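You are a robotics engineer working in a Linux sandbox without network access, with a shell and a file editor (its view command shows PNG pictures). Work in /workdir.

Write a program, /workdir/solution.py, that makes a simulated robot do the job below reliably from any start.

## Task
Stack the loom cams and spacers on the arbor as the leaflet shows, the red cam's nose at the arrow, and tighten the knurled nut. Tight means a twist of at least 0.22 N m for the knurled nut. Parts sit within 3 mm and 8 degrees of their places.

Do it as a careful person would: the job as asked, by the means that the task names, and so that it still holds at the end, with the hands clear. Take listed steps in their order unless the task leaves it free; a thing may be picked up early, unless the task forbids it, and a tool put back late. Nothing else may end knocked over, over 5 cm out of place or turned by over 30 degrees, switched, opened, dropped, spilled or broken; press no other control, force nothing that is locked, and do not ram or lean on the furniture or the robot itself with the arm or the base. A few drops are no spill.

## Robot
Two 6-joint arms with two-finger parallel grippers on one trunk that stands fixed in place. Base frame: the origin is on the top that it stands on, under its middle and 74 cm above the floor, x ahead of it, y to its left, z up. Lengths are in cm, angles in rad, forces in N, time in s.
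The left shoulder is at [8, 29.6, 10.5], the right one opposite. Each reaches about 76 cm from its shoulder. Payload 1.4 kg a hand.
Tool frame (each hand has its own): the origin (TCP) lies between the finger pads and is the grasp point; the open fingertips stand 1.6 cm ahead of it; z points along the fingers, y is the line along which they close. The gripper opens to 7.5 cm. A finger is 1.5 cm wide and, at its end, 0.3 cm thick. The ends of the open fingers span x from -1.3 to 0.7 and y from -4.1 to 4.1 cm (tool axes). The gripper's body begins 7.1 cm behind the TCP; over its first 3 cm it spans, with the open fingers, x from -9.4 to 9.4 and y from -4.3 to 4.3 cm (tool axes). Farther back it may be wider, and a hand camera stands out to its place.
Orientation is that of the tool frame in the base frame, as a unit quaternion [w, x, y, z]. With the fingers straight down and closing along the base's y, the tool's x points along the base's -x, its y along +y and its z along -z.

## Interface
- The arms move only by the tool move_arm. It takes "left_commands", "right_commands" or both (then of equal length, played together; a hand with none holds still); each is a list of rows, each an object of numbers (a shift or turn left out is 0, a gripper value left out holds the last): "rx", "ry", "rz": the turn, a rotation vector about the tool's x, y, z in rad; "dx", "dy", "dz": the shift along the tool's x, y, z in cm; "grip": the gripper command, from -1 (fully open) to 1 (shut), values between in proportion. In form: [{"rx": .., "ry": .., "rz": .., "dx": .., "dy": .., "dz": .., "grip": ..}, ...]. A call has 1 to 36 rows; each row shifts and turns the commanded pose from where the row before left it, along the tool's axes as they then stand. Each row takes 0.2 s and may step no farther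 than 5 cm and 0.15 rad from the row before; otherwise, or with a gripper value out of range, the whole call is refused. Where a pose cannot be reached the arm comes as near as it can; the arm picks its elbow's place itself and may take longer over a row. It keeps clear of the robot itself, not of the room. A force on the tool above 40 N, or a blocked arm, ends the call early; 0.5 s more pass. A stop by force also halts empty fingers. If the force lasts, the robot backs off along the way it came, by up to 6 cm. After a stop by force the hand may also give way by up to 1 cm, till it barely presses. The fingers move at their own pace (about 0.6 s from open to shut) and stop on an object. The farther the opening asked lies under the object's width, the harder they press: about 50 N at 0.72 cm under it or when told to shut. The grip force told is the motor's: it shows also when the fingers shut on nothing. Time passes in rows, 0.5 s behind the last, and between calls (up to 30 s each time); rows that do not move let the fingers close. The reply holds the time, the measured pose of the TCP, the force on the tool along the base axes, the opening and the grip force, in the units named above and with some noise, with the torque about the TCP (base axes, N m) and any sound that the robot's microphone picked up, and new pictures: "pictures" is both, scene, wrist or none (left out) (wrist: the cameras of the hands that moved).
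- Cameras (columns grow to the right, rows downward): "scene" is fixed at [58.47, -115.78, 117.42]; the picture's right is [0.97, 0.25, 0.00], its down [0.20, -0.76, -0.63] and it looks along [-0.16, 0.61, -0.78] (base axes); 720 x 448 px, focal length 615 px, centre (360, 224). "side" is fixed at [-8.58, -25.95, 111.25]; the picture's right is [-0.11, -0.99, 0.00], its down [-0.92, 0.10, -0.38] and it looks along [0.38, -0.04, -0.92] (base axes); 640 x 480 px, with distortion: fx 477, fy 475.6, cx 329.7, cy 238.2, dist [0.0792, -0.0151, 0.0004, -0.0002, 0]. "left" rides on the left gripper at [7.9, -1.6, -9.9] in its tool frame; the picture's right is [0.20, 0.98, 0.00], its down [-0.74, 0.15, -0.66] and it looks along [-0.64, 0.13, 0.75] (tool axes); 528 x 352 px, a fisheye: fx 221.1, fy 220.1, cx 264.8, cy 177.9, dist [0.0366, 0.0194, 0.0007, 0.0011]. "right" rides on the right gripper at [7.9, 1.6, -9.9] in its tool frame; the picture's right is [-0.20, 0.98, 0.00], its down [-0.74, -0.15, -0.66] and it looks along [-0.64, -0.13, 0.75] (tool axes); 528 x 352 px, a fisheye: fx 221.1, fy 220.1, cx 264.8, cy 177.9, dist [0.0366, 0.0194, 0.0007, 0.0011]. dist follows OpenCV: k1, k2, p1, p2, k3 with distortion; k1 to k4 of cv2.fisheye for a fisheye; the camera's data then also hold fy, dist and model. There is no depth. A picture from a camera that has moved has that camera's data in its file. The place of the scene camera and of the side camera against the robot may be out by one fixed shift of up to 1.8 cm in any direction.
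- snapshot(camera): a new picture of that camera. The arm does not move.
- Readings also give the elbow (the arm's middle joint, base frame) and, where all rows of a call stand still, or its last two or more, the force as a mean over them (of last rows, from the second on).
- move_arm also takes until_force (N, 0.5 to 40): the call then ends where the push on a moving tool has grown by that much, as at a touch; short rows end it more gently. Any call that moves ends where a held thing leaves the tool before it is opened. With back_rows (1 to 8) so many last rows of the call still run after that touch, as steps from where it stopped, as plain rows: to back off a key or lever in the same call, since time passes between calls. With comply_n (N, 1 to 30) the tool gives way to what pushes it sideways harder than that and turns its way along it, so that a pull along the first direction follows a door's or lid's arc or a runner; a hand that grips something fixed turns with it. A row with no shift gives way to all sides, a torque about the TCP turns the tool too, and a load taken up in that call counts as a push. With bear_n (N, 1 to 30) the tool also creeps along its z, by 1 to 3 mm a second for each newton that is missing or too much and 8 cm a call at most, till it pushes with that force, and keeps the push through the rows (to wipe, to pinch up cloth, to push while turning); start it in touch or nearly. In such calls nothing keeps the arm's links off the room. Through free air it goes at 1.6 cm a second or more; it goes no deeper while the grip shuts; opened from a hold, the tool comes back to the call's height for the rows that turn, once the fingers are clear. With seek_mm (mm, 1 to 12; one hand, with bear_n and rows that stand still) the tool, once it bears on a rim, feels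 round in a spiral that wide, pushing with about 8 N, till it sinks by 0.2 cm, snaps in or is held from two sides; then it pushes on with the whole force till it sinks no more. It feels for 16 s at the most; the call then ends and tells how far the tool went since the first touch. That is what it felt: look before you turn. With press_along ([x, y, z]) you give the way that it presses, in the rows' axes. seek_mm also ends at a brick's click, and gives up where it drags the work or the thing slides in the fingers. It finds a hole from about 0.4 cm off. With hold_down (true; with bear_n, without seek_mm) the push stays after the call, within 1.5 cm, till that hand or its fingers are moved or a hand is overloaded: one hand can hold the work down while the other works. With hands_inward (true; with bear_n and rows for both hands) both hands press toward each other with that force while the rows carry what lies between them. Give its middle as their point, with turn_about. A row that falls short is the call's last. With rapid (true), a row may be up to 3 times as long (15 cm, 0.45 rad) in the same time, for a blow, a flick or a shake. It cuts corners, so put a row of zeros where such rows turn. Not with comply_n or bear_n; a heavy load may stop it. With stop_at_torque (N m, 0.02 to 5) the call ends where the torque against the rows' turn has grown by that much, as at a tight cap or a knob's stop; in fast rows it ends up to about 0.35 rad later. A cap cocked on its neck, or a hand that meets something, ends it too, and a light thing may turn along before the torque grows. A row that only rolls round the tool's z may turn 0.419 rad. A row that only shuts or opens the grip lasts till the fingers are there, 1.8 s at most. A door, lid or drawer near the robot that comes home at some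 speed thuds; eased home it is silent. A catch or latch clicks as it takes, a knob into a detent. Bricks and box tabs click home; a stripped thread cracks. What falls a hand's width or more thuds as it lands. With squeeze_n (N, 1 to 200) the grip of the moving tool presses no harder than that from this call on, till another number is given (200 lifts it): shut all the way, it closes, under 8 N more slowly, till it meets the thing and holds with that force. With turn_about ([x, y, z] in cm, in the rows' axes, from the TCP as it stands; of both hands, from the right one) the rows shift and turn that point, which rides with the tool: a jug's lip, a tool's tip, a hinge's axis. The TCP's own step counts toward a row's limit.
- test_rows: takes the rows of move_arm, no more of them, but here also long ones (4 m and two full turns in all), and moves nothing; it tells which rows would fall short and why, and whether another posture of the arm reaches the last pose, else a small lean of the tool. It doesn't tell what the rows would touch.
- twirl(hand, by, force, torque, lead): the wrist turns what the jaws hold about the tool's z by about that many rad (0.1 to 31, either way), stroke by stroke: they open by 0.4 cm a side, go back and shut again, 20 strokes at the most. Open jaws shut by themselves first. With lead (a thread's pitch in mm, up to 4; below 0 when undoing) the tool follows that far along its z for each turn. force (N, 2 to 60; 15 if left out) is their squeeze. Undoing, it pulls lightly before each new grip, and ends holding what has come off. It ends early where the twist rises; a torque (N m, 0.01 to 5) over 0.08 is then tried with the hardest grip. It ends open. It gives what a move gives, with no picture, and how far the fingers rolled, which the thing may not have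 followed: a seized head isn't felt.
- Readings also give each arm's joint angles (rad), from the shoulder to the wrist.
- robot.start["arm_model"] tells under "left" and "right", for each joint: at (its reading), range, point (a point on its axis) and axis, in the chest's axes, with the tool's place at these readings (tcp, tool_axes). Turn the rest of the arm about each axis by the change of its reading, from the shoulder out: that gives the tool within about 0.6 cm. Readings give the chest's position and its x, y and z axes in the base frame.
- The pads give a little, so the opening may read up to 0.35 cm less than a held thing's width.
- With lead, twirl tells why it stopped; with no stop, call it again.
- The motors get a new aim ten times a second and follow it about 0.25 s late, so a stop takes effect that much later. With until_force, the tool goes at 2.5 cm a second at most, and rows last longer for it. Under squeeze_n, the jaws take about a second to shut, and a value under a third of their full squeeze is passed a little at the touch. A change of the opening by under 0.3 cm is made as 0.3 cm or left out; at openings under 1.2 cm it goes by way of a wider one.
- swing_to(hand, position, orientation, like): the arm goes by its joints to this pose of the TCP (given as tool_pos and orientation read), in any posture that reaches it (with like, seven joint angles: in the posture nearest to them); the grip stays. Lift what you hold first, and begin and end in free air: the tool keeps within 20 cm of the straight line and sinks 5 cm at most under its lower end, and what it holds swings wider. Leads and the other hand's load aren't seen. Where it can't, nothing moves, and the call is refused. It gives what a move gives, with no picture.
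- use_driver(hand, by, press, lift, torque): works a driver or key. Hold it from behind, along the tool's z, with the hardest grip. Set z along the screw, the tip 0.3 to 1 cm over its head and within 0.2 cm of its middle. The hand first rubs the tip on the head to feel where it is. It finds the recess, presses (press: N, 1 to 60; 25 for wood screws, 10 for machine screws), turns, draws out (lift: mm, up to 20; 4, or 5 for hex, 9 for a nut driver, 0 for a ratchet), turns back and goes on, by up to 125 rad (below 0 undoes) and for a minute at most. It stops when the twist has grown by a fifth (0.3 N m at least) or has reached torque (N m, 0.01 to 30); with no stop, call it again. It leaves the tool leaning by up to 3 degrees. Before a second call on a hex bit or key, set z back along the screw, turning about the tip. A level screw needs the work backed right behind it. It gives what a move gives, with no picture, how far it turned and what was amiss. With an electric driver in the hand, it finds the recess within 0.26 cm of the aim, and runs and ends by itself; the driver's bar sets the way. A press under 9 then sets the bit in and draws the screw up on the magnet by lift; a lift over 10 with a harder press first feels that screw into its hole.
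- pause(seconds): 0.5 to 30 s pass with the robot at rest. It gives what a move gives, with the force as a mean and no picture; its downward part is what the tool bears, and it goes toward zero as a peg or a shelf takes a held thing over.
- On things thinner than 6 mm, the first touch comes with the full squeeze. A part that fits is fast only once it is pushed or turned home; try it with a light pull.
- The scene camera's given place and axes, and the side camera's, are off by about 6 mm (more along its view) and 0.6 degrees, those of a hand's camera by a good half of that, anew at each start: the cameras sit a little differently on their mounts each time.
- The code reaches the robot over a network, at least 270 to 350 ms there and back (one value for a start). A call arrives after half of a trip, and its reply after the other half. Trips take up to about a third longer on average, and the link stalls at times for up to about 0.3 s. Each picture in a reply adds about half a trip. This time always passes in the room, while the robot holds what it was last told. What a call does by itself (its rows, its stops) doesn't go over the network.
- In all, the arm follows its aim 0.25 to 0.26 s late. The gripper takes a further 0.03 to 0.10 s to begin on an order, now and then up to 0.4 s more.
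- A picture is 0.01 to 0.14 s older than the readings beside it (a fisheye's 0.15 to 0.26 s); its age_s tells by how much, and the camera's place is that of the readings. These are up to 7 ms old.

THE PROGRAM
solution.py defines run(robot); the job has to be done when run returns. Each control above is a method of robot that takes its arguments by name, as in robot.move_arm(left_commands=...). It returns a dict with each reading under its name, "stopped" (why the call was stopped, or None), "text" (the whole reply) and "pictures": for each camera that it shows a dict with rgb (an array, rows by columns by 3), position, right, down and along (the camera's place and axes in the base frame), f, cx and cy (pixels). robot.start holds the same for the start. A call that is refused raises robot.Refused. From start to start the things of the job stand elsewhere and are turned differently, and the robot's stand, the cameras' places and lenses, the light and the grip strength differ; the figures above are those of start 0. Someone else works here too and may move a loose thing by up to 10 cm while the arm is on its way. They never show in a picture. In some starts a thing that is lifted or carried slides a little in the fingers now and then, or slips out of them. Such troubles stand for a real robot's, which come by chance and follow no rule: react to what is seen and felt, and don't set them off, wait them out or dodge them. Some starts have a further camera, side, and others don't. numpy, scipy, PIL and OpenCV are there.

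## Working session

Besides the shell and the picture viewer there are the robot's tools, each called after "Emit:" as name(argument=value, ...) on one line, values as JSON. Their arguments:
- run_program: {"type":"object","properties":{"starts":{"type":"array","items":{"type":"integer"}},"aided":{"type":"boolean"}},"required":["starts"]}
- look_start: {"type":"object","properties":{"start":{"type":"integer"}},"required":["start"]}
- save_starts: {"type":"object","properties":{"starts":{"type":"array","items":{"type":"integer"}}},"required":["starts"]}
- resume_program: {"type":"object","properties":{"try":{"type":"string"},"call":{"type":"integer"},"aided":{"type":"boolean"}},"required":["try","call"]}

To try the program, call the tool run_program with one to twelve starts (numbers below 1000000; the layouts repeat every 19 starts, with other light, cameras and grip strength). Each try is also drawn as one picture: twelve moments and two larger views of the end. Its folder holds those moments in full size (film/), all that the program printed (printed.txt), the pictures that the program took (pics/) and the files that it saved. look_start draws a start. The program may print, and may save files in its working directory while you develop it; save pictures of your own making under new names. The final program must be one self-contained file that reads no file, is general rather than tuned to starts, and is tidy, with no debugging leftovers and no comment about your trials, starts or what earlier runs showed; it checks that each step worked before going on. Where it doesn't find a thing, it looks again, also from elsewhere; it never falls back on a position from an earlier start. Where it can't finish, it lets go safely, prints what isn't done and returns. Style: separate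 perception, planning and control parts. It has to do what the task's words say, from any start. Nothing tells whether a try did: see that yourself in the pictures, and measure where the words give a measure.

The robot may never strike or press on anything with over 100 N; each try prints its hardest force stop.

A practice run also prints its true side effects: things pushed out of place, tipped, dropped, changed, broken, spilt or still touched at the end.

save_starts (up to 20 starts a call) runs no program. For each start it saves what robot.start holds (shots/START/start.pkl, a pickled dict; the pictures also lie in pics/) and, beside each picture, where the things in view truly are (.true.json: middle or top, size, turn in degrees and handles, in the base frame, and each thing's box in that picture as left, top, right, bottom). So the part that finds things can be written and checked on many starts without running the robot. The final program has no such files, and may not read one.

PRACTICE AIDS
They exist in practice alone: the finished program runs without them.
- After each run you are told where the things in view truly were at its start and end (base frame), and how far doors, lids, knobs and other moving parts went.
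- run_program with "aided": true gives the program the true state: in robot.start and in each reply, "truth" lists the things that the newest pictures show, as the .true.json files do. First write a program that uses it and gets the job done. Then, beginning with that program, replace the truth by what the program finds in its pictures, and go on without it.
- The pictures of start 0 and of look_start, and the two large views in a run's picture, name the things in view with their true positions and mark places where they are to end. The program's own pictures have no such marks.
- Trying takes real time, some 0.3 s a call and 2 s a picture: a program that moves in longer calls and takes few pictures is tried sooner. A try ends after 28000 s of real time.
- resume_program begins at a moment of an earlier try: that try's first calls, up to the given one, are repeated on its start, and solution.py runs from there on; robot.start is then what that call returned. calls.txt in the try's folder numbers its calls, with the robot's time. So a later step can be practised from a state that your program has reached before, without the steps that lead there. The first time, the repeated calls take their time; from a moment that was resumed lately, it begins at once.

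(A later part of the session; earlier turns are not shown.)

```bash
cd /workdir; cat dev/src/d_plan.py dev/src/e_ctl.py
```

```text
LEEWAY = 0.045  # what a joint keeps in hand for its play
SAFE_HEIGHT = 22  # at which a hand passes over the arbor
JOINT_SWEEP = np.array([40, 35, 30, 22, 18, 12])  # about how far the hand moves for a rad of each joint


def hand_down(yaw, pitch):
    """Fingers down with the camera behind the bearing yaw, then pitched: above zero the camera rises."""
    return turn(2, yaw) @ np.diag([-1.0, 1, -1]) @ turn(1, pitch)


def leaned(model, poses, tool_in_pose, most):
    """Angles for the tool at poses @ tool_in_pose, and by how much each pose has to lean for the wrist to get there."""
    leans = np.linspace(0, most, 9)
    sideways = np.cross(poses[..., :3, 3] - model.nominal.base, (0, 0, 1))
    turns = np.multiply.outer(leans, sideways / length(sideways)[..., None])
    angles = model.angles(displaced(poses, np.concatenate([0 * turns, turns], -1)) @ tool_in_pose)
    leeway = model.nominal.leeway(angles)
    best = np.minimum(leeway, LEEWAY).argmax(0)
    return np.take_along_axis(angles, best[None, ..., None], 0)[0], leans[best]


def part_spheres(kind, in_tool):
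    """Spheres round a held part, in the tool's frame."""
    radius = kind.height / 2 + 0.1
    centres = rim(kind, kind.height / 2, radius - 0.1)[::4]
    return np.c_[transform(in_tool, centres), np.full(len(centres), radius)]


def plan_path(model, start, goal, spheres, obstacles, rng, margin=2.0):
    """Corners of a path in joint space that keeps the margin, save near ends that are closer than that themselves."""
    end_rooms = model.clearance(np.array([start, goal]), spheres, obstacles)
    if not end_rooms[1] > 0:
        raise Trouble(f"there is no room for the {model.hand} arm where it should go")

    def clear(angles):
        needed = [room - 0.15 + 0.15 * length((angles - end) * JOINT_SWEEP)
                  for room, end in zip(end_rooms, (start, goal))]
        return model.clearance(angles, spheres, obstacles) > np.minimum(np.minimum(*needed), margin)

    def joined(a, b):
        return clear(np.linspace(a, b, 2 + int(length((b - a) * JOINT_SWEEP) / 1.0))).all()

    if joined(start, goal):
        return np.array([start, goal])
    exits = [shifted(model.tool(end), step) for end in (start, goal) for step in rng.normal(0, 3, (25, 3)) + 4 * UP]
    exits = leaned(model, np.array(exits), np.eye(4), 25 * DEG)[0]
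    for scatter in (0.25, 0.45, 0.8):
        share = rng.uniform(-0.1, 1.1, (600, 1)).clip(0, 1)
        nodes = start + share * (goal - start) + scatter * rng.normal(0, (0.7, 1, 1, 1, 0.3, 1), (600, 6))
        nodes = np.vstack([exits, nodes])
        nodes = nodes[model.nominal.leeway(nodes) > LEEWAY]
        corners = route_through(np.vstack([start, goal, nodes[clear(nodes)][:300]]), joined)
        if corners:
            return straightened(corners, joined)
    raise Trouble(f"there is no free way for the {model.hand} arm")


def route_through(nodes, joined):
    """The nodes that lead from the first to the second one, or None.  Short legs are tried first."""
    costs, tested = (length((nodes[:, None] - nodes) * JOINT_SWEEP) + 6) ** 3, set()
    for _ in range(400):
        before, route = dijkstra(costs, indices=1, return_predecessors=True)[1], [0]
        if before[0] < 0:
            break
        while route[-1] != 1:
            route.append(before[route[-1]])
        for a, b in zip(route, route[1:]):
            if (a, b) not in tested and not joined(nodes[a], nodes[b]):
                costs[a, b] = costs[b, a] = np.inf
                break
            tested.add((a, b))
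        else:
            return list(nodes[route])
    return None


def straightened(corners, joined):
    """The path without the corners that it can cut."""
    kept = [corners[0]]
    for corner, following in zip(corners[1:], corners[2:]):
        if not joined(kept[-1], following):
            kept.append(corner)
    return np.array([*kept, corners[-1]])


def plan_look(model, now, target, distance, directions, spheres, obstacles, rng):
    """A cost and angles at which a hand's camera sees the target from about one of the directions, or None."""
    count = 1500
    rotations = hand_down(rng.uniform(-np.pi, np.pi, count), rng.uniform(-50, 25, count) * DEG)
    aside, stretch = rng.uniform(12, 26, count) * DEG, rng.uniform(1, 1.5, count)
    sight = np.c_[-np.sin(aside), np.full(count, 0.1 * model.nominal.side), np.cos(aside)]
    in_tool = model.mount[:3, 3] + sight * (distance * stretch)[:, None]
    tools = make_pose(rotations, target - np.einsum("nij,nj->ni", rotations, in_tool))
    angles, eyes = model.angles(tools), (tools @ model.mount)[:, :3, 3]
    slant = np.arccos(np.clip(np.inner(eyes - target, directions).max(1) / length(eyes - target), -1, 1))
    costs = 4 * slant ** 2 + 2 * (stretch - 1) + length((angles - now) * JOINT_SWEEP) / 60 + model.setback_costs(angles)
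    usable = np.flatnonzero(model.nominal.leeway(angles) > 2 * LEEWAY)
    usable = usable[model.clearance(angles[usable], spheres, obstacles) > 2.5]
    spots = target + arc(2.0, pieces=6)
    for i in usable[np.argsort(costs[usable])]:
        if not any(solid.hides(eyes[i], spots, 0).any() for solid in obstacles if solid.distance(spots).min() > 0):
            return costs[i], angles[i]
    return None


def drawn_in(model, azimuths, radius=25, pitch=-25 * DEG):
    """Angles at which the hand stands near the arm's foot, well above the table."""
    positions = model.nominal.base * (1, 1, 0) + radius * bearing(azimuths) + SAFE_HEIGHT * UP
    return model.nominal.angles(make_pose(hand_down(azimuths, pitch), positions))


def plan_rest(model, now, spheres, obstacles, plate):
    """Angles at which an arm stands drawn in and turned away from the plate."""
    azimuths = np.arange(-100, 101, 10) * DEG
    angles = drawn_in(model, azimuths)
    costs = abs(azimuths - now[0]) - np.minimum(gap(model.tool(angles), plate), 45) / 3
    return angles[(costs - 5 * model.clearance(angles, spheres, obstacles)).argmin()]


@dataclass
class Grasp:
    """A way to take a part: the arm, the tool's pose in the part's frame, and how far the fingers open."""
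    model: ArmModel
    pose: np.ndarray
    opening: float


class GraspPlanner:
    """Chooses how to take a step's part so that it can go on the arbor, if need be by way of another spot."""
    PITCHES = np.array([0, 12, -12, 24, -24, -33, -42]) * DEG
    READY = 4.5  # how far above a grasp the fingers begin their descent
    TIP_ROOM = 0.15  # how far the fingertips stay above a part's underside
    DETOUR = 4.0  # the cost of setting a part down and taking it anew

    def __init__(self, world, step, obstacles, rng):
        """obstacles lists, for each arm's model, all that is in its way but the table and the part itself."""
        self.world, self.step, self.kind, self.obstacles, self.rng = world, step, STEPS[step][0], obstacles, rng
        yaws = np.add.outer((0, 180), (0, -16, 16)).ravel() if self.kind.is_cam else np.arange(0, 360, 15)
        self.yaws, self.pitches = (grid.ravel() for grid in np.meshgrid(yaws * DEG, self.PITCHES))
        rotations = hand_down(self.yaws, self.pitches)
        lowest = (rotations @ np.array([(0.7, 0, FINGERTIP), (-0.6, 0, FINGERTIP - 0.2)]).T)[:, 2].min(1)
        pads = rotations @ (0.05, 0, 0.85)
        self.poses = make_pose(rotations, np.c_[-pads[:, :2], self.TIP_ROOM - lowest])
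        self.arbor_costs = {model: self.costs_at_arbor(model, self.poses) for model in obstacles}
        if not self.kind.is_cam:
            self.arbor_costs = {model: np.repeat(costs.reshape(-1, len(yaws)).min(1), len(yaws))
                                for model, costs in self.arbor_costs.items()}

    @staticmethod
    def posture_costs(model, angles):
        """Fine work is hard near a joint's end and with the elbow nearly straight."""
        leeway = model.nominal.leeway(angles)
        costs = np.clip(1 - leeway / 0.25, 0, 1) ** 2 + (np.clip(60 * DEG - angles[:, 2], 0, 1) / (20 * DEG)) ** 2
        return np.where(leeway > LEEWAY - 0.01, costs + model.setback_costs(angles), np.inf)

    def room(self, model, angles, opening, wanted):
        room = np.zeros(len(angles))
        room[wanted] = model.clearance(angles[wanted], model.hand_spheres(opening), self.obstacles[model])
        return room

    def costs_at_arbor(self, model, poses):
        """The cost of putting the part on the arbor with the tool at each of these poses in its frame."""
        world, pitches = self.world, np.arcsin(poses[:, 2, 0])
        costs = (pitches / np.where(pitches < 0, 12 * DEG, 20 * DEG)) ** 2
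        if self.kind is NUT:
            costs[abs(pitches) > 5 * DEG] = np.inf
        for z in (STUD_TOP + 2, STUD_TOP + 0.4, SHANK_TOP):
            places = np.tile(world.place(self.step, z), (len(poses), 1, 1))
            angles, leans = leaned(model, places, poses, lean_allowed(z))
            costs += (leans / lean_allowed(z)) ** 2 + self.posture_costs(model, angles) / 3
        angles = model.angles(world.place(self.step) @ poses)
        costs += self.posture_costs(model, angles) / 3
        return costs + 0.7 * (self.room(model, angles, FULL_OPENING, np.isfinite(costs)) < 0.1)

    def costs_on_table(self, model, tools, wanted=True):
        """For each wanted pose of the tool, the cost of taking or leaving the part with it, and the opening to use."""
        width = 2 * self.kind.radius
        low, high = model.angles(tools), model.angles(raised(tools, self.READY))
        costs = (np.arcsin(tools[:, 2, 0]) / (22 * DEG)) ** 2
        costs += self.posture_costs(model, low) + self.posture_costs(model, high) / 2
        wanted = wanted & np.isfinite(costs)
        rooms = [np.minimum(self.room(model, low, opening, wanted), self.room(model, high, opening, wanted) - 0.4)
                 for opening in (width + 2, width + 1)]
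        wide, narrow = (np.where(room > 0.15, 3 * np.clip(1 - room / 1.8, 0, 1) ** 2, np.inf) for room in rooms)
        return costs + np.minimum(wide, narrow + 0.8), width + np.where(wide < narrow + 0.8, 2, 1)

    def direct(self, part_pose):
        """The cost of the best grasp that takes the part from this pose to the arbor, and that grasp."""
        options = []
        for model, at_arbor in self.arbor_costs.items():
            costs, openings = self.costs_on_table(model, part_pose @ self.poses, np.isfinite(at_arbor))
            i = (costs + at_arbor).argmin()
            options.append((costs[i] + at_arbor[i], Grasp(model, self.poses[i], openings[i])))
        return cheapest(options)

    def free_spots(self, count=120):
        """Poses in which the part would lie free on the bench, not far from the arbor."""
        spots = self.world.plate @ make_pose(turn(2, self.rng.uniform(-np.pi, np.pi, 8 * count)),
                                             self.rng.uniform((-32, -26, 0), (32, 20, 0), (8 * count, 3)))
        outlines = transform(spots, rim(self.kind, 0.5))
        room = np.min([solid.distance(outlines).min(1) for solids in self.obstacles.values() for solid in solids], 0)
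        return spots[room > 2.5][:count]

    def choose(self, part):
        """A grasp (None if there is none), and the pose in which to set the part down on the way, if it has to be."""
        if part.askew:
            return None, None
        cost, grasp, spot = self.plan_upending(part.pose) if part.kind is UPTURNED_NUT else self.plan_taking(part.pose)
        return grasp if np.isfinite(cost) else None, spot

    def plan_taking(self, part_pose):
        least, grasp = self.direct(part_pose)
        by_way_of = None
        if least > self.DETOUR + 1:
            taking = {model: self.costs_on_table(model, part_pose @ self.poses) for model in self.obstacles}
            for spot in self.free_spots():
                onward = self.DETOUR + self.direct(spot)[0] + gap(spot, part_pose) / 60
                for model, (costs, openings) in taking.items():
                    if onward + costs.min() < least:
                        leaving = self.costs_on_table(model, spot @ self.poses, np.isfinite(costs))[0]
                        costs = costs + leaving / 2 + onward
                        i = costs.argmin()
                        if costs[i] < least:
                            least, grasp, by_way_of = costs[i], Grasp(model, self.poses[i], openings[i]), spot
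        return least, grasp, by_way_of

    def plan_upending(self, part_pose):
        """A cost, a steeply pitched grasp, and the pose in which that grasp can stand the part on its edge."""
        options = []
        for model in self.obstacles:
            costs, openings = self.costs_on_table(model, part_pose @ self.poses, self.pitches == self.PITCHES.min())
            i = costs.argmin()
            on_edge = make_pose(turn(1, 82 * DEG), (0, 0, self.kind.radius)) @ flat_pose(0, 0, -self.yaws[i])
            cost, spot = self.plan_set_down(model, self.poses[i], part_pose, on_edge)
            options.append((costs[i] + cost, Grasp(model, self.poses[i], openings[i]), spot))
        return cheapest(options)

    def plan_set_down(self, model, hold, near, attitude=np.eye(4)):
        """A cost and a free place for the part in this attitude, when the tool holds it at this pose in its frame."""
        spots = self.free_spots(240) @ attitude
        costs = self.costs_on_table(model, spots @ hold)[0] + gap(spots, near) / 30
        return costs.min(), spots[costs.argmin()]

    def topplings(self, part):
        """Pushes that tip over a part that stands on its edge, the nut so that it lands upright if that is known."""
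        high_up = part.middle + 0.4 * self.kind.radius * UP
        for sign in (1,) if part.kind is UPTURNED_NUT else (1, -1):
            forward = sign * part.pose[:3, 2] * (1, 1, 0)
            yield 0.0, high_up - 2.9 * forward, [5.5 * forward]

    def drags(self, part):
        """Pushes with the fingertips in its bore that slide a part clear of what it leans on or lies close to."""
        solids = sum(self.obstacles.values(), [])
        mouth = transform(part.pose, (0, 0, self.kind.height))
        lift = self.kind.radius * np.sin(tilt_of(part.pose))
        flat = flat_pose(*mouth[:2], yaw_of(part.pose), mouth[2] - lift - self.kind.height)
        for shift in np.vstack([distance * bearing(np.arange(0, 360, 20) * DEG) for distance in (4, 7)]):
            outlines = transform(flat, rim(self.kind, 0.5)) + np.linspace(0, shift, 8)[:, None]
            rooms = np.min([solid.distance(outlines).min(1) for solid in solids], 0)
            if rooms.min() > min(rooms[0], 0.5) - 0.05:
                tools = shifted(flat, shift) @ self.poses
                taking = min(self.costs_on_table(model, tools)[0].min() for model in self.obstacles)
                way = [(0, 0, -1.2), shift - (0, 0, 1.2 + lift)]
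                yield taking + length(shift) / 3 - min(rooms[-1], 3), mouth + (0, 0, 0.6), way

    def plan_shove(self, part):
        """For a part that cannot be gripped as it lies: where the shut fingers begin, and their way from there."""
        options = []
        for cost, tips, way in self.topplings(part) if part.stands else self.drags(part):
            tools = flat_pose(*tips[:2], yaw_of(part.pose), tips[2] - self.TIP_ROOM) @ self.poses
            for model in self.obstacles:
                costs = cost + (self.pitches / (15 * DEG)) ** 2
                for offset in ((0, 0, self.READY), (0, 0, 0), way[-1] + (0, 0, 0.6)):
                    angles = model.angles(shifted(tools, offset))
                    costs = costs + self.posture_costs(model, angles)
                    costs = costs + np.where(self.room(model, angles, 0, np.isfinite(costs)) > 0.3, 0, np.inf)
                options.append((costs.min(), Grasp(model, inverse(part.pose) @ tools[costs.argmin()], 0), way))
        if not any(np.isfinite(option[0]) for option in options):
            raise Trouble(f"no hand can get at the {self.kind.name} where it lies")
        return cheapest(options)[1:]


def cheapest(options):
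    return min(options, key=lambda option: option[0])


def lean_allowed(z):
    """How far a part may lean with its underside at this height on or over the arbor."""
    return np.interp(z, (SHANK_TOP, STUD_TOP + 0.4, STUD_TOP + 2), (2 * DEG, 10 * DEG, 22 * DEG))


# ======================================================================================================================
# CONTROL
# ======================================================================================================================

class Arm:
    """Drives one soft arm.

    Friction holds each joint anywhere within some play about its command.  The rows take up that play whenever a
    joint turns back, and what error is left is read and made good by further calls.
    """
    STEP_KEYS = ("dx", "dy", "dz", "rx", "ry", "rz")
    MOST_STRAIN = 5.5  # a tool that stays farther than this from its command is held back by something

    def __init__(self, robot, hand):
        self.robot, self.hand, self.model = robot, hand, ArmModel(robot.start, hand)
        self.play = np.array([0.006, 0.017, 0.013, 0.010, 0.012, 0.012])
        self.slack = np.zeros(6)  # where in its play each joint's command stands, from -1 to 1
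        self.load = None  # the held Part, with its pose in the tool's frame
        self.rest = None  # the angles at which it is out of the way
        self.read(robot.start)
        self.aim, self.command = self.angles, self.reading

    def read(self, reply):
        self.angles = self.model.nominal.from_readings(reply[f"{self.hand}_joint angles"])
        self.opening, self.squeeze = reply[f"{self.hand}_gripper_width"], reply[f"{self.hand}_gripper_force"]
        self.reading, self.torque = read_pose(reply, self.hand), reply[f"{self.hand}_ft_torque"][2]
        return reply

    @property
    def tool(self):
        return self.model.tool(self.angles)

    @property
    def parked(self):
        return self.rest is None or abs(self.angles - self.rest).max() < 0.1

    def spheres(self):
        held = [part_spheres(self.load.kind, self.load.pose)] if self.load else []
        return np.vstack([self.model.hand_spheres(self.opening)] + held)

    def solids(self):
        return self.model.solids(self.angles, self.opening)

    def solids_at_rest(self):
        return self.model.solids(self.rest, FULL_OPENING)

    def load_solids(self):
        return [part_solid(self.load.kind, self.tool @ self.load.pose)] if self.load else []

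    def send(self, rows):
        """Plays rows, and keeps track of the pose that they leave the robot commanded to."""
        try:
            reply = self.read(self.robot.move_arm(**{f"{self.hand}_commands": rows}))
        except self.robot.Refused as refusal:
            raise Trouble(f"the {self.hand} arm refused to move: {refusal}") from refusal
        for row in rows:
            self.command = self.command @ displaced(np.eye(4), [row.get(key, 0) for key in self.STEP_KEYS])
        if reply["stopped"] or "out of reach" in reply["text"] and "grip" not in rows[0]:
            self.aim, self.slack, self.command = self.angles, np.zeros(6), self.reading
            self.model.setbacks += [] if reply["stopped"] else [self.angles]
            raise Trouble(f"the {self.hand} arm stopped short: {reply['stopped'] or 'out of reach'}")

    def rows_through(self, poses):
        steps = twist_between(np.eye(4), inverse(poses[:-1]) @ poses[1:])
        return [dict(zip(self.STEP_KEYS, map(float, step))) for step in steps]

    def rows(self, path):
        """The rows that lead from the aim through a path of angles, and the slack at their end."""
        slack, commands = self.slack, [self.aim + self.play * self.slack]
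        for before, angles in zip([self.aim, *path], path):
            slack = np.clip(slack + (angles - before) / 0.001, -1, 1)
            command = angles + self.play * slack
            step = twist_between(*self.model.nominal.tool([commands[-1], command]))
            count = 1 + int(max(length(step[:3]) / 4.5, length(step[3:]) / 0.14))
            commands += list(np.linspace(commands[-1], command, count + 1)[1:])
        return self.rows_through(self.model.nominal.tool(commands)), slack

    def follow(self, path):
        """Plays a path of angles, one a row, and waits for the arm to come to rest."""
        rows, slack = self.rows([*path, path[-1]])
        for first in range(0, len(rows), 36):
            self.send(rows[first:first + 36])
        self.aim, self.slack = path[-1], slack
        strain = twist_between(self.command, self.reading)
        if length(strain[:3]) > self.MOST_STRAIN:
            self.send(self.rows_through(displaced(self.command, np.outer(np.linspace(0, 0.85, 8), strain))))
            self.aim, self.slack = self.angles, np.zeros(6)
            raise Trouble(f"the {self.hand} arm is held back by something")

    def swing(self, corners, pace=2.6):
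        """The path from the aim by way of corners in joint space, easing into and out of each leg."""
        legs = []
        for a, b in zip([self.aim, *corners], corners):
            at_full_pace = max(length((b - a) * JOINT_SWEEP) / pace, abs(b - a).sum() / 0.09)
            count = 1 + int(at_full_pace + 1.5 * min(1, abs(b - a).max() / 0.1))
            ramp = np.minimum(np.minimum(np.arange(count), np.arange(count)[::-1]) + 1, 2.5).cumsum()
            legs.append(a + np.outer(ramp / ramp[-1], b - a))
        return np.vstack(legs)

    def line(self, tool, pace=0.6):
        """The path from the aim straight to a pose of the tool."""
        self.within_reach(self.model.angles(tool))
        start = self.model.tool(self.aim)
        twist = twist_between(start, tool)
        count = 1 + int(max(length(twist[:3]) / pace, length(twist[3:]) / 0.06))
        return self.within_reach(self.model.angles(displaced(start, np.outer(np.arange(1, count + 1) / count, twist))))

    def within_reach(self, angles):
        if np.isnan(angles).any() or self.model.nominal.leeway(angles).min() < -0.03:
            raise Trouble(f"the {self.hand} arm cannot reach where it should")
        low, high = self.model.nominal.limits
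        return np.clip(angles, low + 0.03, high - 0.03)

    def reach(self, tool, tolerance=0.15, calls=4, pace=0.6):
        """Goes straight to a pose in free air, and corrects till the readings agree with it."""
        goal = self.within_reach(self.model.angles(tool))
        for _ in range(calls):
            miss = twist_between(self.tool, self.model.tool(goal))
            if length(miss[:3]) < tolerance and length(miss[3:]) < tolerance / 6:
                return
            self.aim, before, slack = self.angles, self.angles, self.slack
            self.follow(self.line(self.model.tool(goal), pace))
            self.learn_play(goal - before, self.angles - before, self.slack - slack)

    def push(self, tool, pace=0.3):
        """Goes straight towards a pose where something may be in the way; returns by how much it stays above it."""
        self.follow(self.line(tool, pace))
        return self.tool[2, 3] - self.model.tool(self.aim)[2, 3]

    def learn_play(self, asked, made, slack_change):
        moved, turned_back = made * np.sign(asked) > 0.001, (abs(slack_change) > 1.5) & (abs(asked) < 0.08)
        self.play = np.clip(self.play + 0.15 * turned_back * np.sign(asked) * (asked - made), 0.002, 0.03)
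        self.slack = self.slack * np.where(~moved & (abs(asked) > 0.002), 0.75, 1)

    def set_opening(self, opening):
        self.send([{"grip": float(np.clip(1 - 2 * opening / FULL_OPENING, -1, 1))}, {"dx": 0.0}])

    def holds(self, kind):
        return -0.45 < self.opening - 2 * kind.radius < 0.3 and self.squeeze > 8
```

```bash
cd /workdir; cat dev/src/g_job.py
```

```text
class Handler:
    """The skills with which a hand takes a part, carries it and puts it on the arbor."""

    def __init__(self, cell):
        self.cell, self.world = cell, cell.world
        self.taken_as = None  # the held part's pose in the tool's frame when it was gripped or last slid

    def sight(self, arm, part):
        """Measures anew a part that lies under the hand."""
        world, kind = self.world, part.kind
        view = self.cell.look(arm)[0].behind(world.arbor()[2:])
        if part.stands:
            return
        z = np.nan_to_num(world.resting_height(part.pose[:3, 3]), nan=PLATE_TOP)
        guess = part.pose if part.askew else flat_pose(*part.pose[:2, 3], yaw_of(part.pose), z)
        doubt = doubt_of(kind, 0.5, 0.4, 0.1 if part.askew else 0.015, 0.1)
        fit = best_fit(view, kind, [guess], doubt)
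        if fit.support < 0.65:  # the other arm may have measured it, and the two can be some cm apart
            nearby = [other.pose for other in find_parts(view, guess[:3, 3], 9, world.resting_height)
                      if other.kind.name == kind.name and other.certainty > SURE and gap(other.pose, guess) < 4.5]
            fit = best_fit(view, kind, [guess] + [shifted(guess, (pose - guess)[:3, 3]) for pose in nearby], doubt)
        say("sight", part.kind.name, fit.support, fit.in_sight, twist_between(part.pose, fit.pose), fit.pose[2, 3], view=view, show=[(OUTLINES[part.kind], fit.pose)])
        if kind is NUT and is_upturned(view, fit):
            raise Trouble("the nut lies upside down")
        if fit.support < 0.5:
            self.cell.note_parts(view, kind)
            raise Trouble(f"the {kind.name} is not where it was seen")
        part.pose = make_pose(part.pose[:3, :3] if part.askew else turn(2, yaw_of(fit.pose)), fit.pose[:3, 3])

    def approach(self, part, grasp, stages):
        """Steers the fingers by the hand's camera through stages: heights above the grasp, each with its tolerance."""
        arm = self.cell.arm(grasp.model.hand)
        arm.set_opening(grasp.opening)
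        self.cell.travel(arm, arm.model.angles(raised(part.pose @ grasp.pose, GraspPlanner.READY)))
        self.sight(arm, part)
        for height, tolerance in stages:
            for tries_left in (4, 3, 2, 1, 0):
                arm.reach(raised(part.pose @ grasp.pose, height), tolerance, 1 if height == 0 else 3)
                self.sight(arm, part)
                miss = twist_between(arm.tool, raised(part.pose @ grasp.pose, height))[:3]
                say("miss", height, miss)
                if length(miss) < (1.3 * tolerance if tries_left > 2 else 0.4 * part.kind.height):
                    break
            else:
                raise Trouble(f"the {arm.hand} hand does not get to the {part.kind.name}")
        return arm

    def shove(self, part, start, way):
        """Slides a part along the table or tips it over, with the shut fingertips."""
        arm = self.approach(part, start, [(0.1, 0.12)])
        for offset in way:
            arm.push(shifted(part.pose @ start.pose, offset))
            say("shove", twist_between(arm.model.tool(arm.aim), arm.tool))
        part.pose = flat_pose(*arm.tool[:2, 3], yaw_of(part.pose))
        self.rise(arm)

    def grip(self, arm, part):
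        """Shuts the fingers on a part that lies between them."""
        arm.set_opening(0)
        say("grip", arm.opening, arm.squeeze)
        if not arm.holds(part.kind):
            raise Trouble(f"the fingers closed to {arm.opening} cm, which does not fit the {part.kind.name}")
        in_tool = inverse(arm.tool) @ part.pose
        self.taken_as = shifted(in_tool, (0, -in_tool[1, 3], 0))
        arm.load = Part(part.kind, self.taken_as)

    def take(self, part, grasp):
        """Grips a part on the table and lifts it."""
        arm = self.approach(part, grasp, [(part.kind.height + 0.6, 0.3), (0, 0.2)])
        self.grip(arm, part)
        self.world.parts.remove(part)
        arm.reach(raised(arm.tool, GraspPlanner.READY), 0.6, 1)
        self.watch_load(arm)
        return arm

    def watch_load(self, arm, measure=True):
        """Checks that the part is still in the fingers and measures how it sits there; tells if the plate was seen."""
        view, plate_seen = self.cell.look(arm)
        kind = arm.load.kind
        if not arm.holds(kind):
            raise Trouble(f"the {kind.name} has slipped out of the fingers")
        if not measure:
            return plate_seen
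        guess = arm.tool @ self.taken_as
        fit = fit_part(view, kind, guess, doubt_of(kind, 0.2, 0.2, 0.02, 0.1), 7, arm.tool @ arm.load.pose)
        if fit.support < 0.5 and not self.on_stud(arm):
            slides = np.c_[0.6 * bearing(np.arange(0, 360, 60) * DEG)[:, (0, 2, 1)], np.zeros((6, 3))]
            guesses = arm.tool @ displaced(arm.load.pose, slides)
            slid = best_fit(view, kind, guesses, doubt_of(kind, 0.2, 0.2, 0.04, 0.1))
            if slid.support > 0.75:
                say("SLID", fit.support)
                fit, self.taken_as = slid, inverse(arm.tool) @ slid.pose
        say("load", fit.support, plate_seen, twist_between(np.eye(4), inverse(guess) @ fit.pose),
            twist_between(np.eye(4), inverse(self.world.plate) @ fit.pose), view=view, show=[(OUTLINES[kind], fit.pose), (PLATE_OUTLINE + ARBOR_OUTLINE, self.world.plate)])
        if fit.support > 0.5:
            arm.load.pose = inverse(arm.tool) @ fit.pose
        return plate_seen

    def on_stud(self, arm):
        """Whether the held part is down on the arbor or just over its end."""
        part = arm.tool @ arm.load.pose
        return gap(part, self.world.plate) < 2 and part[2, 3] < STUD_TOP + 1

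    def set_down(self, arm, spot):
        """Puts the held part on the table; returns it as it then lies."""
        self.cell.travel(arm, arm.model.angles(raised(spot, GraspPlanner.READY) @ inverse(arm.load.pose)))
        self.watch_load(arm)
        arm.reach(raised(spot, 1) @ inverse(arm.load.pose), 0.3, 2)
        for depth in (0.1, 0.4, 0.7, 1.0):
            if arm.push(raised(spot, -depth) @ inverse(arm.load.pose)) > 0.3:
                break
        arm.push(raised(arm.tool, -0.1))  # with the push still on, the opening fingers would strike the table
        self.world.parts.append(Part(arm.load.kind, spot, 1.0, True))
        self.let_go(arm)
        return self.world.parts[-1]

    def on_arbor(self, arm, step, z, spin=0.0):
        """The tool's pose that has the held part's underside at this height on the arbor's axis."""
        load = arm.load.pose
        yaw = yaw_of(self.world.place(step) if arm.load.kind.is_cam else arm.tool @ load)
        place = flat_pose(*self.world.plate[:2, 3], yaw + spin, z)
        return arm.model.tool(arm.within_reach(leaned(arm.model, place, inverse(load), lean_allowed(z))[0]))

    def hover(self, arm, planner, holds):
        """Brings the hand over the arbor in the best of these poses in the part's frame, and returns that one."""
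        best, z = holds[planner.costs_at_arbor(arm.model, holds).argmin()], STUD_TOP + 2
        self.cell.travel(arm, leaned(arm.model, self.world.place(planner.step, z), best, lean_allowed(z))[0])
        return best

    def carry_to_arbor(self, arm, planner):
        spins = [0] if arm.load.kind.is_cam else np.arange(0, 2 * np.pi, 10 * DEG)
        self.hover(arm, planner, make_pose(turn(2, spins), (0, 0, 0)) @ inverse(arm.load.pose))
        self.watch_load(arm)

    def centre(self, arm, step, z, measure=True, tolerance=0.12):
        """Brings the held part on to the arbor's axis at this height, as the hand's camera sees both."""
        for _ in range(5):
            arm.reach(self.on_arbor(arm, step, z), 0.7 * tolerance, 2)
            plate_seen = self.watch_load(arm, measure)
            miss = twist_between(arm.tool @ arm.load.pose, self.on_arbor(arm, step, z) @ arm.load.pose)
            say("centre", z, miss, "lean", tilt_of(arm.tool @ arm.load.pose) / DEG)
            if plate_seen and length(miss[:2]) < tolerance and abs(miss[2]) < 0.25:
                return
        if not plate_seen or length(miss[:2]) > 2 * tolerance:
            raise Trouble(f"the {arm.load.kind.name} does not come to rest over the arbor")

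    def lower(self, arm, step, z, most_lag):
        """Lowers the held part along the arbor's axis; if it lags, it is wriggled under a light push."""
        wriggle = (0.05 if arm.load.kind.is_cam else 0.25) * np.sign(arm.angles[5])
        for deeper, spin in ((0, 0), (0.2, wriggle), (0.3, -wriggle), (0.4, wriggle), (0.4, -wriggle)):
            lag = arm.push(self.on_arbor(arm, step, z - deeper, spin)) - deeper
            say("down", z, deeper, lag)
            if lag < most_lag:
                return
        raise Trouble(f"the {arm.load.kind.name} catches on the arbor")

    def deepest(self, arm, step, tools):
        """The lowest height on the shank for the part, from which the palm stays clear of the stud.

        tools gives the tool's pose for a height of the part.
        """
        heights = np.arange(self.world.place(step)[2, 3], SHANK_TOP, 0.2)
        angles = arm.model.angles(np.array([tools(z) for z in heights]))
        room = arm.model.clearance(angles, arm.model.body_spheres(), self.world.arbor())
        return heights[room < 0.3].max(initial=heights[0] - 0.2) + 0.2

    def feel_nut(self, arm, step):
        """Rests the held nut on the stud's end, beside its bore, to learn how far it sits from the camera.

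        The picture tells the nut's direction well, but its shiny chamfers blur its size and so its distance.
        """
        aside = 0.9 * arm.tool[:3, 1] * (1, 1, 0)
        arm.reach(shifted(self.on_arbor(arm, step, STUD_TOP + 0.6), aside), 0.15, 2)
        for depth in (0.5, 0.8, 1.1):
            if arm.push(shifted(self.on_arbor(arm, step, STUD_TOP - depth), aside)) > 0.45:
                break
        else:
            raise Trouble("the nut does not meet the stud")
        self.watch_load(arm, measure=False)
        nut = arm.tool @ arm.load.pose
        ray = transform(nut, (0, 0, NUT.height)) - (arm.tool @ arm.model.mount)[:3, 3]
        say("felt", transform(inverse(self.world.plate), nut[:3, 3]))
        arm.load.pose = inverse(arm.tool) @ shifted(nut, ray * (STUD_TOP - nut[2, 3]) / ray[2])
        arm.push(shifted(self.on_arbor(arm, step, STUD_TOP + 0.5), aside))

    def thread(self, arm, step):
        """Sets the held nut on the stud, or slides a cam or ring down the shank as far as the hand can go."""
        if arm.load.kind is NUT:
            self.centre(arm, step, STUD_TOP + 0.7, tolerance=0.2)
            self.feel_nut(arm, step)
            self.centre(arm, step, STUD_TOP + 0.4, measure=False, tolerance=0.1)
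            self.lower(arm, step, STUD_TOP - 0.8, 0.4)
            return
        self.centre(arm, step, STUD_TOP + 0.45)
        self.lower(arm, step, STUD_TOP - 0.8, 0.5)
        lowest = self.deepest(arm, step, lambda z: self.on_arbor(arm, step, z))
        entered = max(SHANK_TOP - 1.1, self.world.place(step)[2, 3] - 0.2)
        self.centre(arm, step, SHANK_TOP + 0.4)
        self.lower(arm, step, entered, 0.5)
        for z in np.arange(lowest, entered, 3.0)[::-1]:
            self.lower(arm, step, z, 0.6)
        self.watch_load(arm)

    def retake(self, arm, step, part, hold):
        """With the hand over the arbor: grips a part that hangs on it and lifts it off."""
        def tools(z):
            place = flat_pose(*part.middle[:2], yaw_of(part.pose), z)
            return arm.model.tool(leaned(arm.model, place, hold, lean_allowed(z))[0])

        underside = max(part.middle[2] - part.kind.height / 2 - 0.3, self.world.place(step)[2, 3] + 0.1)
        if underside < self.deepest(arm, step, tools):
            raise Trouble(f"the {part.kind.name} is stuck on the shank, below the fingers' reach")
        arm.set_opening(2 * part.kind.radius + 2)
        for z in (max(underside + 2, SHANK_TOP), underside):
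            arm.reach(tools(z), 0.2, 3)
        self.grip(arm, part)
        self.rise(arm)

    def rise(self, arm):
        """Lifts the hand straight up till it is clear of the arbor or of the parts, leaning it as the wrist needs."""
        tool = arm.tool
        height = FINGERTIP + (STUD_TOP + 1.2 if gap(tool, self.world.plate) < 3 else GraspPlanner.READY)
        arm.aim = arm.angles if tool[2, 3] < arm.model.tool(arm.aim)[2, 3] else arm.aim
        for z in np.arange(height, tool[2, 3], -3.0)[::-1]:
            tips = flat_pose(*tool[:2, 3], 0, z - FINGERTIP)
            goal = leaned(arm.model, tips, inverse(tips) @ raised(tool, z - tool[2, 3]), 25 * DEG)[0]
            arm.follow(arm.line(arm.model.tool(goal), 1.0))

    def let_go(self, arm):
        """Opens the fingers and lifts them clear."""
        width, arm.load = 2 * arm.load.kind.radius + 0.6 if arm.load else 0, None
        arm.set_opening(max(arm.opening, width) + 1.0)
        self.rise(arm)


class NutTurner:
    """Turns the nut down the stud with the fingers, stroke by stroke, and feels for the twist at its seat."""
    TIPS, OPENING = 13.1, 5.0  # the fingertips' height, which is clear of the collar, and their opening between strokes
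    ROW = 0.125  # the turn of one row
    TIGHT = 0.34  # the rise of the twist in N m over that of the running nut: the 0.22 asked for, and a margin
    MOST_TURN = 60

    def __init__(self, cell):
        self.cell, self.world, self.readings = cell, cell.world, []

    def stroke(self, arm):
        """The longest run of angles through which the hand can turn clockwise about the arbor's axis."""
        places = make_pose(turn(2, -np.arange(0, 4 * np.pi, self.ROW)), (*self.world.plate[:2, 3], self.TIPS))
        angles = leaned(arm.model, places, make_pose(hand_down(0, 0), (0, 0, FINGERTIP)), 4 * DEG)[0]
        free = arm.model.nominal.leeway(angles) > LEEWAY - 0.015
        hand = arm.model.hand_spheres(self.OPENING)
        free[free] = arm.model.clearance(angles[free], hand, self.cell.obstacles(arm)) > 0.3
        runs = [list(run) for is_free, run in itertools.groupby(range(len(free)), free.__getitem__) if is_free]
        return angles[max(runs, key=len, default=[])]

    def rises(self):
        """The readings of the twist, less what the joints' friction and the running nut show."""
        return np.subtract(self.readings, min(np.median(self.readings), 0.2))

    def tight(self):
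        if not self.readings:
            return False
        return self.rises()[-1] > self.TIGHT or len(self.readings) > 8 and self.rises()[-8:].min() > 0.8 * self.TIGHT

    def tighten(self, arm):
        """With the hand round the nut or just over it: turns it till it is tight, and lets go of it."""
        turned, arm.load = 0, None
        while turned < self.MOST_TURN:
            arm.set_opening(self.OPENING)
            self.cell.look(arm)
            path = self.stroke(arm)
            if len(path) < 6:
                raise Trouble(f"the {arm.hand} hand has no room to turn the nut")
            back = path[abs(path[:, 5] - arm.angles[5]).argmin()::-1]
            arm.follow([*arm.line(arm.model.tool(back[0])), *back[1:]])
            arm.reach(arm.model.tool(path[0]), 0.12, 3)
            arm.set_opening(0)
            if not arm.holds(NUT):
                raise Trouble(f"the fingers closed to {arm.opening} cm, which does not fit the nut")
            row = 1
            while row < len(path):
                count = 3 if self.readings and self.rises()[-1] < 0.1 else 1
                arm.follow(path[row:row + count])
                self.readings.append(arm.torque)
                row += count
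                if self.tight():
                    say("tight", turned + row * self.ROW, np.array(self.readings[-10:]), np.median(self.readings))
                    arm.set_opening(self.OPENING)
                    return
            turned += (len(path) - 1) * self.ROW
            say("stroke", turned, np.array(self.readings[-10:]), transform(inverse(self.world.plate) @ arm.tool, (0, 0, FINGERTIP)))
        raise Trouble("the nut does not get tight")


class Job:
    """Works through the leaflet's steps.  Each move starts from what is held and seen, so mishaps are made good."""
    MOST_MOVES = 30  # for one step

    def __init__(self, robot):
        self.cell = Cell(robot)
        self.world, self.handler, self.turner = self.cell.world, Handler(self.cell), NutTurner(self.cell)
        self.at_arbor = None  # the arm that may have left the step's part on the arbor
        self.threaded = False  # whether the part was felt to go on the arbor before it was let go
        self.failures_with_hold = 0

    @property
    def step(self):
        return len(self.world.stack)

    @property
    def kind(self):
        return STEPS[self.step][0]

    def holder(self):
        return next((arm for arm in self.cell.arms if arm.load), None)

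    def planner(self, part=None):
        cell = self.cell
        obstacles = {arm.model: self.world.obstacles(part) + cell.other(arm).solids_at_rest() for arm in cell.arms}
        return GraspPlanner(self.world, self.step, obstacles, cell.rng)

    def fetch(self):
        """Takes up the step's part, or brings it to lie so that it can be taken to the arbor."""
        part = self.cell.find(self.kind)
        part.certainty = min(part.certainty, SURE + 0.05)  # should this go wrong, others of its kind come first
        planner = self.planner(part)
        grasp, spot = planner.choose(part)
        say("plan", part.kind.name, part.pose[:3, 3], tilt_of(part.pose) / DEG, part.kind is UPTURNED_NUT, *(() if grasp is None else (grasp.model.hand, np.arcsin(grasp.pose[2, 0]) / DEG, None if spot is None else spot[:2, 3])))
        if grasp is None:
            self.handler.shove(part, *planner.plan_shove(part))
            return
        arm, self.failures_with_hold = self.handler.take(part, grasp), 0
        if spot is not None:
            part = self.handler.set_down(arm, spot)
            if part.stands:
                self.handler.shove(part, *self.planner(part).plan_shove(part))

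    def put_aside(self, arm):
        cost, spot = self.planner().plan_set_down(arm.model, inverse(arm.load.pose), arm.tool)
        if not np.isfinite(cost):
            raise Trouble(f"there is no room to put the {arm.load.kind.name} down")
        self.handler.set_down(arm, spot)

    def mount(self, arm):
        """Puts the held part on the arbor and lets go of it, the nut once it is tight."""
        self.handler.carry_to_arbor(arm, self.planner())
        self.handler.thread(arm, self.step)
        self.at_arbor, self.threaded = arm, True
        if self.kind is NUT:
            self.turner.tighten(arm)
        self.handler.let_go(arm)

    def find_on_arbor(self, arm):
        """The step's part as the hand's camera shows it on the arbor, or None, and whether it is seated there."""
        world, kind, seat = self.world, self.kind, self.world.place(self.step)
        view = self.cell.look(arm)[0].behind(world.arbor(0.25)[2:4])
        square = doubt_of(kind, 0.07, 0.25, 0.02, 0.08)
        fit, least = fit_part(view, kind, seat, square, 5), 0.45
        if not self.threaded or fit.support < least:
            higher = [world.place(self.step, z) for z in np.arange(seat[2, 3] + 0.8, STUD_TOP - 0.5, 0.8)]
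            fits, least = [fit, best_fit(view, kind, higher, square)], 0.6
            if kind is not NUT:
                top = world.place(self.step, SHANK_TOP)
                askew = [top @ flat_pose(0, 0, yaw * DEG) for yaw in (-30, 0, 30)]
                caught = [*askew, *leaning_all_round(raised(top, -0.4))]
                fits.append(best_fit(view, kind, caught, doubt_of(kind, 0.3, 0.3, 0.1, 0.3)))
            fit = max(fits, key=lambda fit: fit.support)
        off = twist_between(seat, fit.pose)
        say("placed", self.threaded, fit.support, fit.in_sight, off, view=view, show=[(OUTLINES[kind], fit.pose)])
        if fit.in_sight < 0.4 or fit.support < least:
            return None, False
        return Part(kind, fit.pose), abs(off[2]) < 0.5 and length(off[3:6 if kind.is_cam else 5]) < 8 * DEG

    def inspect(self, arm):
        """Checks by eye that the step is done; a part that is on the arbor but not home is taken on from there."""
        loose_nut = self.kind is NUT and not self.turner.tight()
        part, seated = self.find_on_arbor(arm)
        if loose_nut or not seated:
            planner = self.planner()
            hold = self.handler.hover(arm, planner, planner.poses)
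            part, seated = self.find_on_arbor(arm)
        if seated and not loose_nut:
            self.world.stack.append(self.kind)
        elif part and self.kind is NUT:
            self.turner.tighten(arm)
            self.handler.rise(arm)
            return
        elif part:
            self.handler.retake(arm, self.step, part, hold)
        self.at_arbor, self.threaded = None, False

    def make_move(self):
        arm = self.holder()
        if arm and self.failures_with_hold >= 2:
            self.put_aside(arm)
        elif arm:
            self.mount(arm)
        elif self.at_arbor:
            self.inspect(self.at_arbor)
        else:
            self.fetch()

    def recover(self):
        """After a mishap: notes where a lost part may be, and lifts the hands clear."""
        for arm in self.cell.arms:
            if arm.load and arm.holds(arm.load.kind):
                self.failures_with_hold += 1
                self.handler.rise(arm)
            elif not arm.parked:
                if arm.load:
                    self.world.parts.append(Part(self.kind, flat_pose(*arm.tool[:2, 3]), SURE))
                    self.at_arbor = arm if gap(arm.tool, self.world.plate) < 6 else None
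                self.handler.let_go(arm)

    def note_mishap(self, again):
        """What went wrong may have upset the part; a posture in which it keeps going wrong is shunned."""
        self.threaded = False
        self.world.fallen.add(self.kind)
        for arm in self.cell.arms:
            arm.model.setbacks += [arm.angles] if again and not arm.parked else []

    def do_step(self):
        step, mishaps, upset = self.step, [], False
        for _ in range(self.MOST_MOVES):
            try:
                if upset:
                    self.recover()
                upset = False
                self.make_move()
            except Trouble as trouble:
                print(f"Step {step + 1}: {trouble}.")
                say("TROUBLE", trouble)
                self.note_mishap(again=bool(mishaps))
                mishaps, upset = [*mishaps, trouble], True
            if self.step > step:
                for arm in self.cell.arms:
                    arm.model.setbacks.clear()
                return
            if sum(isinstance(mishap, NotFound) for mishap in mishaps) == 2:
                break
        raise Trouble(f"the {self.kind.name} did not go on after {len(mishaps)} mishaps")

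    def carry_out(self):
        self.cell.prepare()
        while self.step < len(STEPS):
            self.do_step()

    def withdraw(self):
        """Puts down what a hand still holds and draws both arms back from the work."""
        for _ in range(3):
            with carrying_on("On drawing back"):
                if self.step < len(STEPS):
                    self.recover()
                if self.holder():
                    self.put_aside(self.holder())
                for arm in self.cell.arms:
                    self.cell.park(arm)
                return


def run(robot):
    job = Job(robot)
    try:
        job.carry_out()
        print("Done: all parts are seated on the arbor and the nut is tight.")
    except Trouble as trouble:
        print(f"Stopped: {trouble}.  Not done: {', '.join(kind.name for kind, _ in STEPS[job.step:])}.")
    job.withdraw()
```

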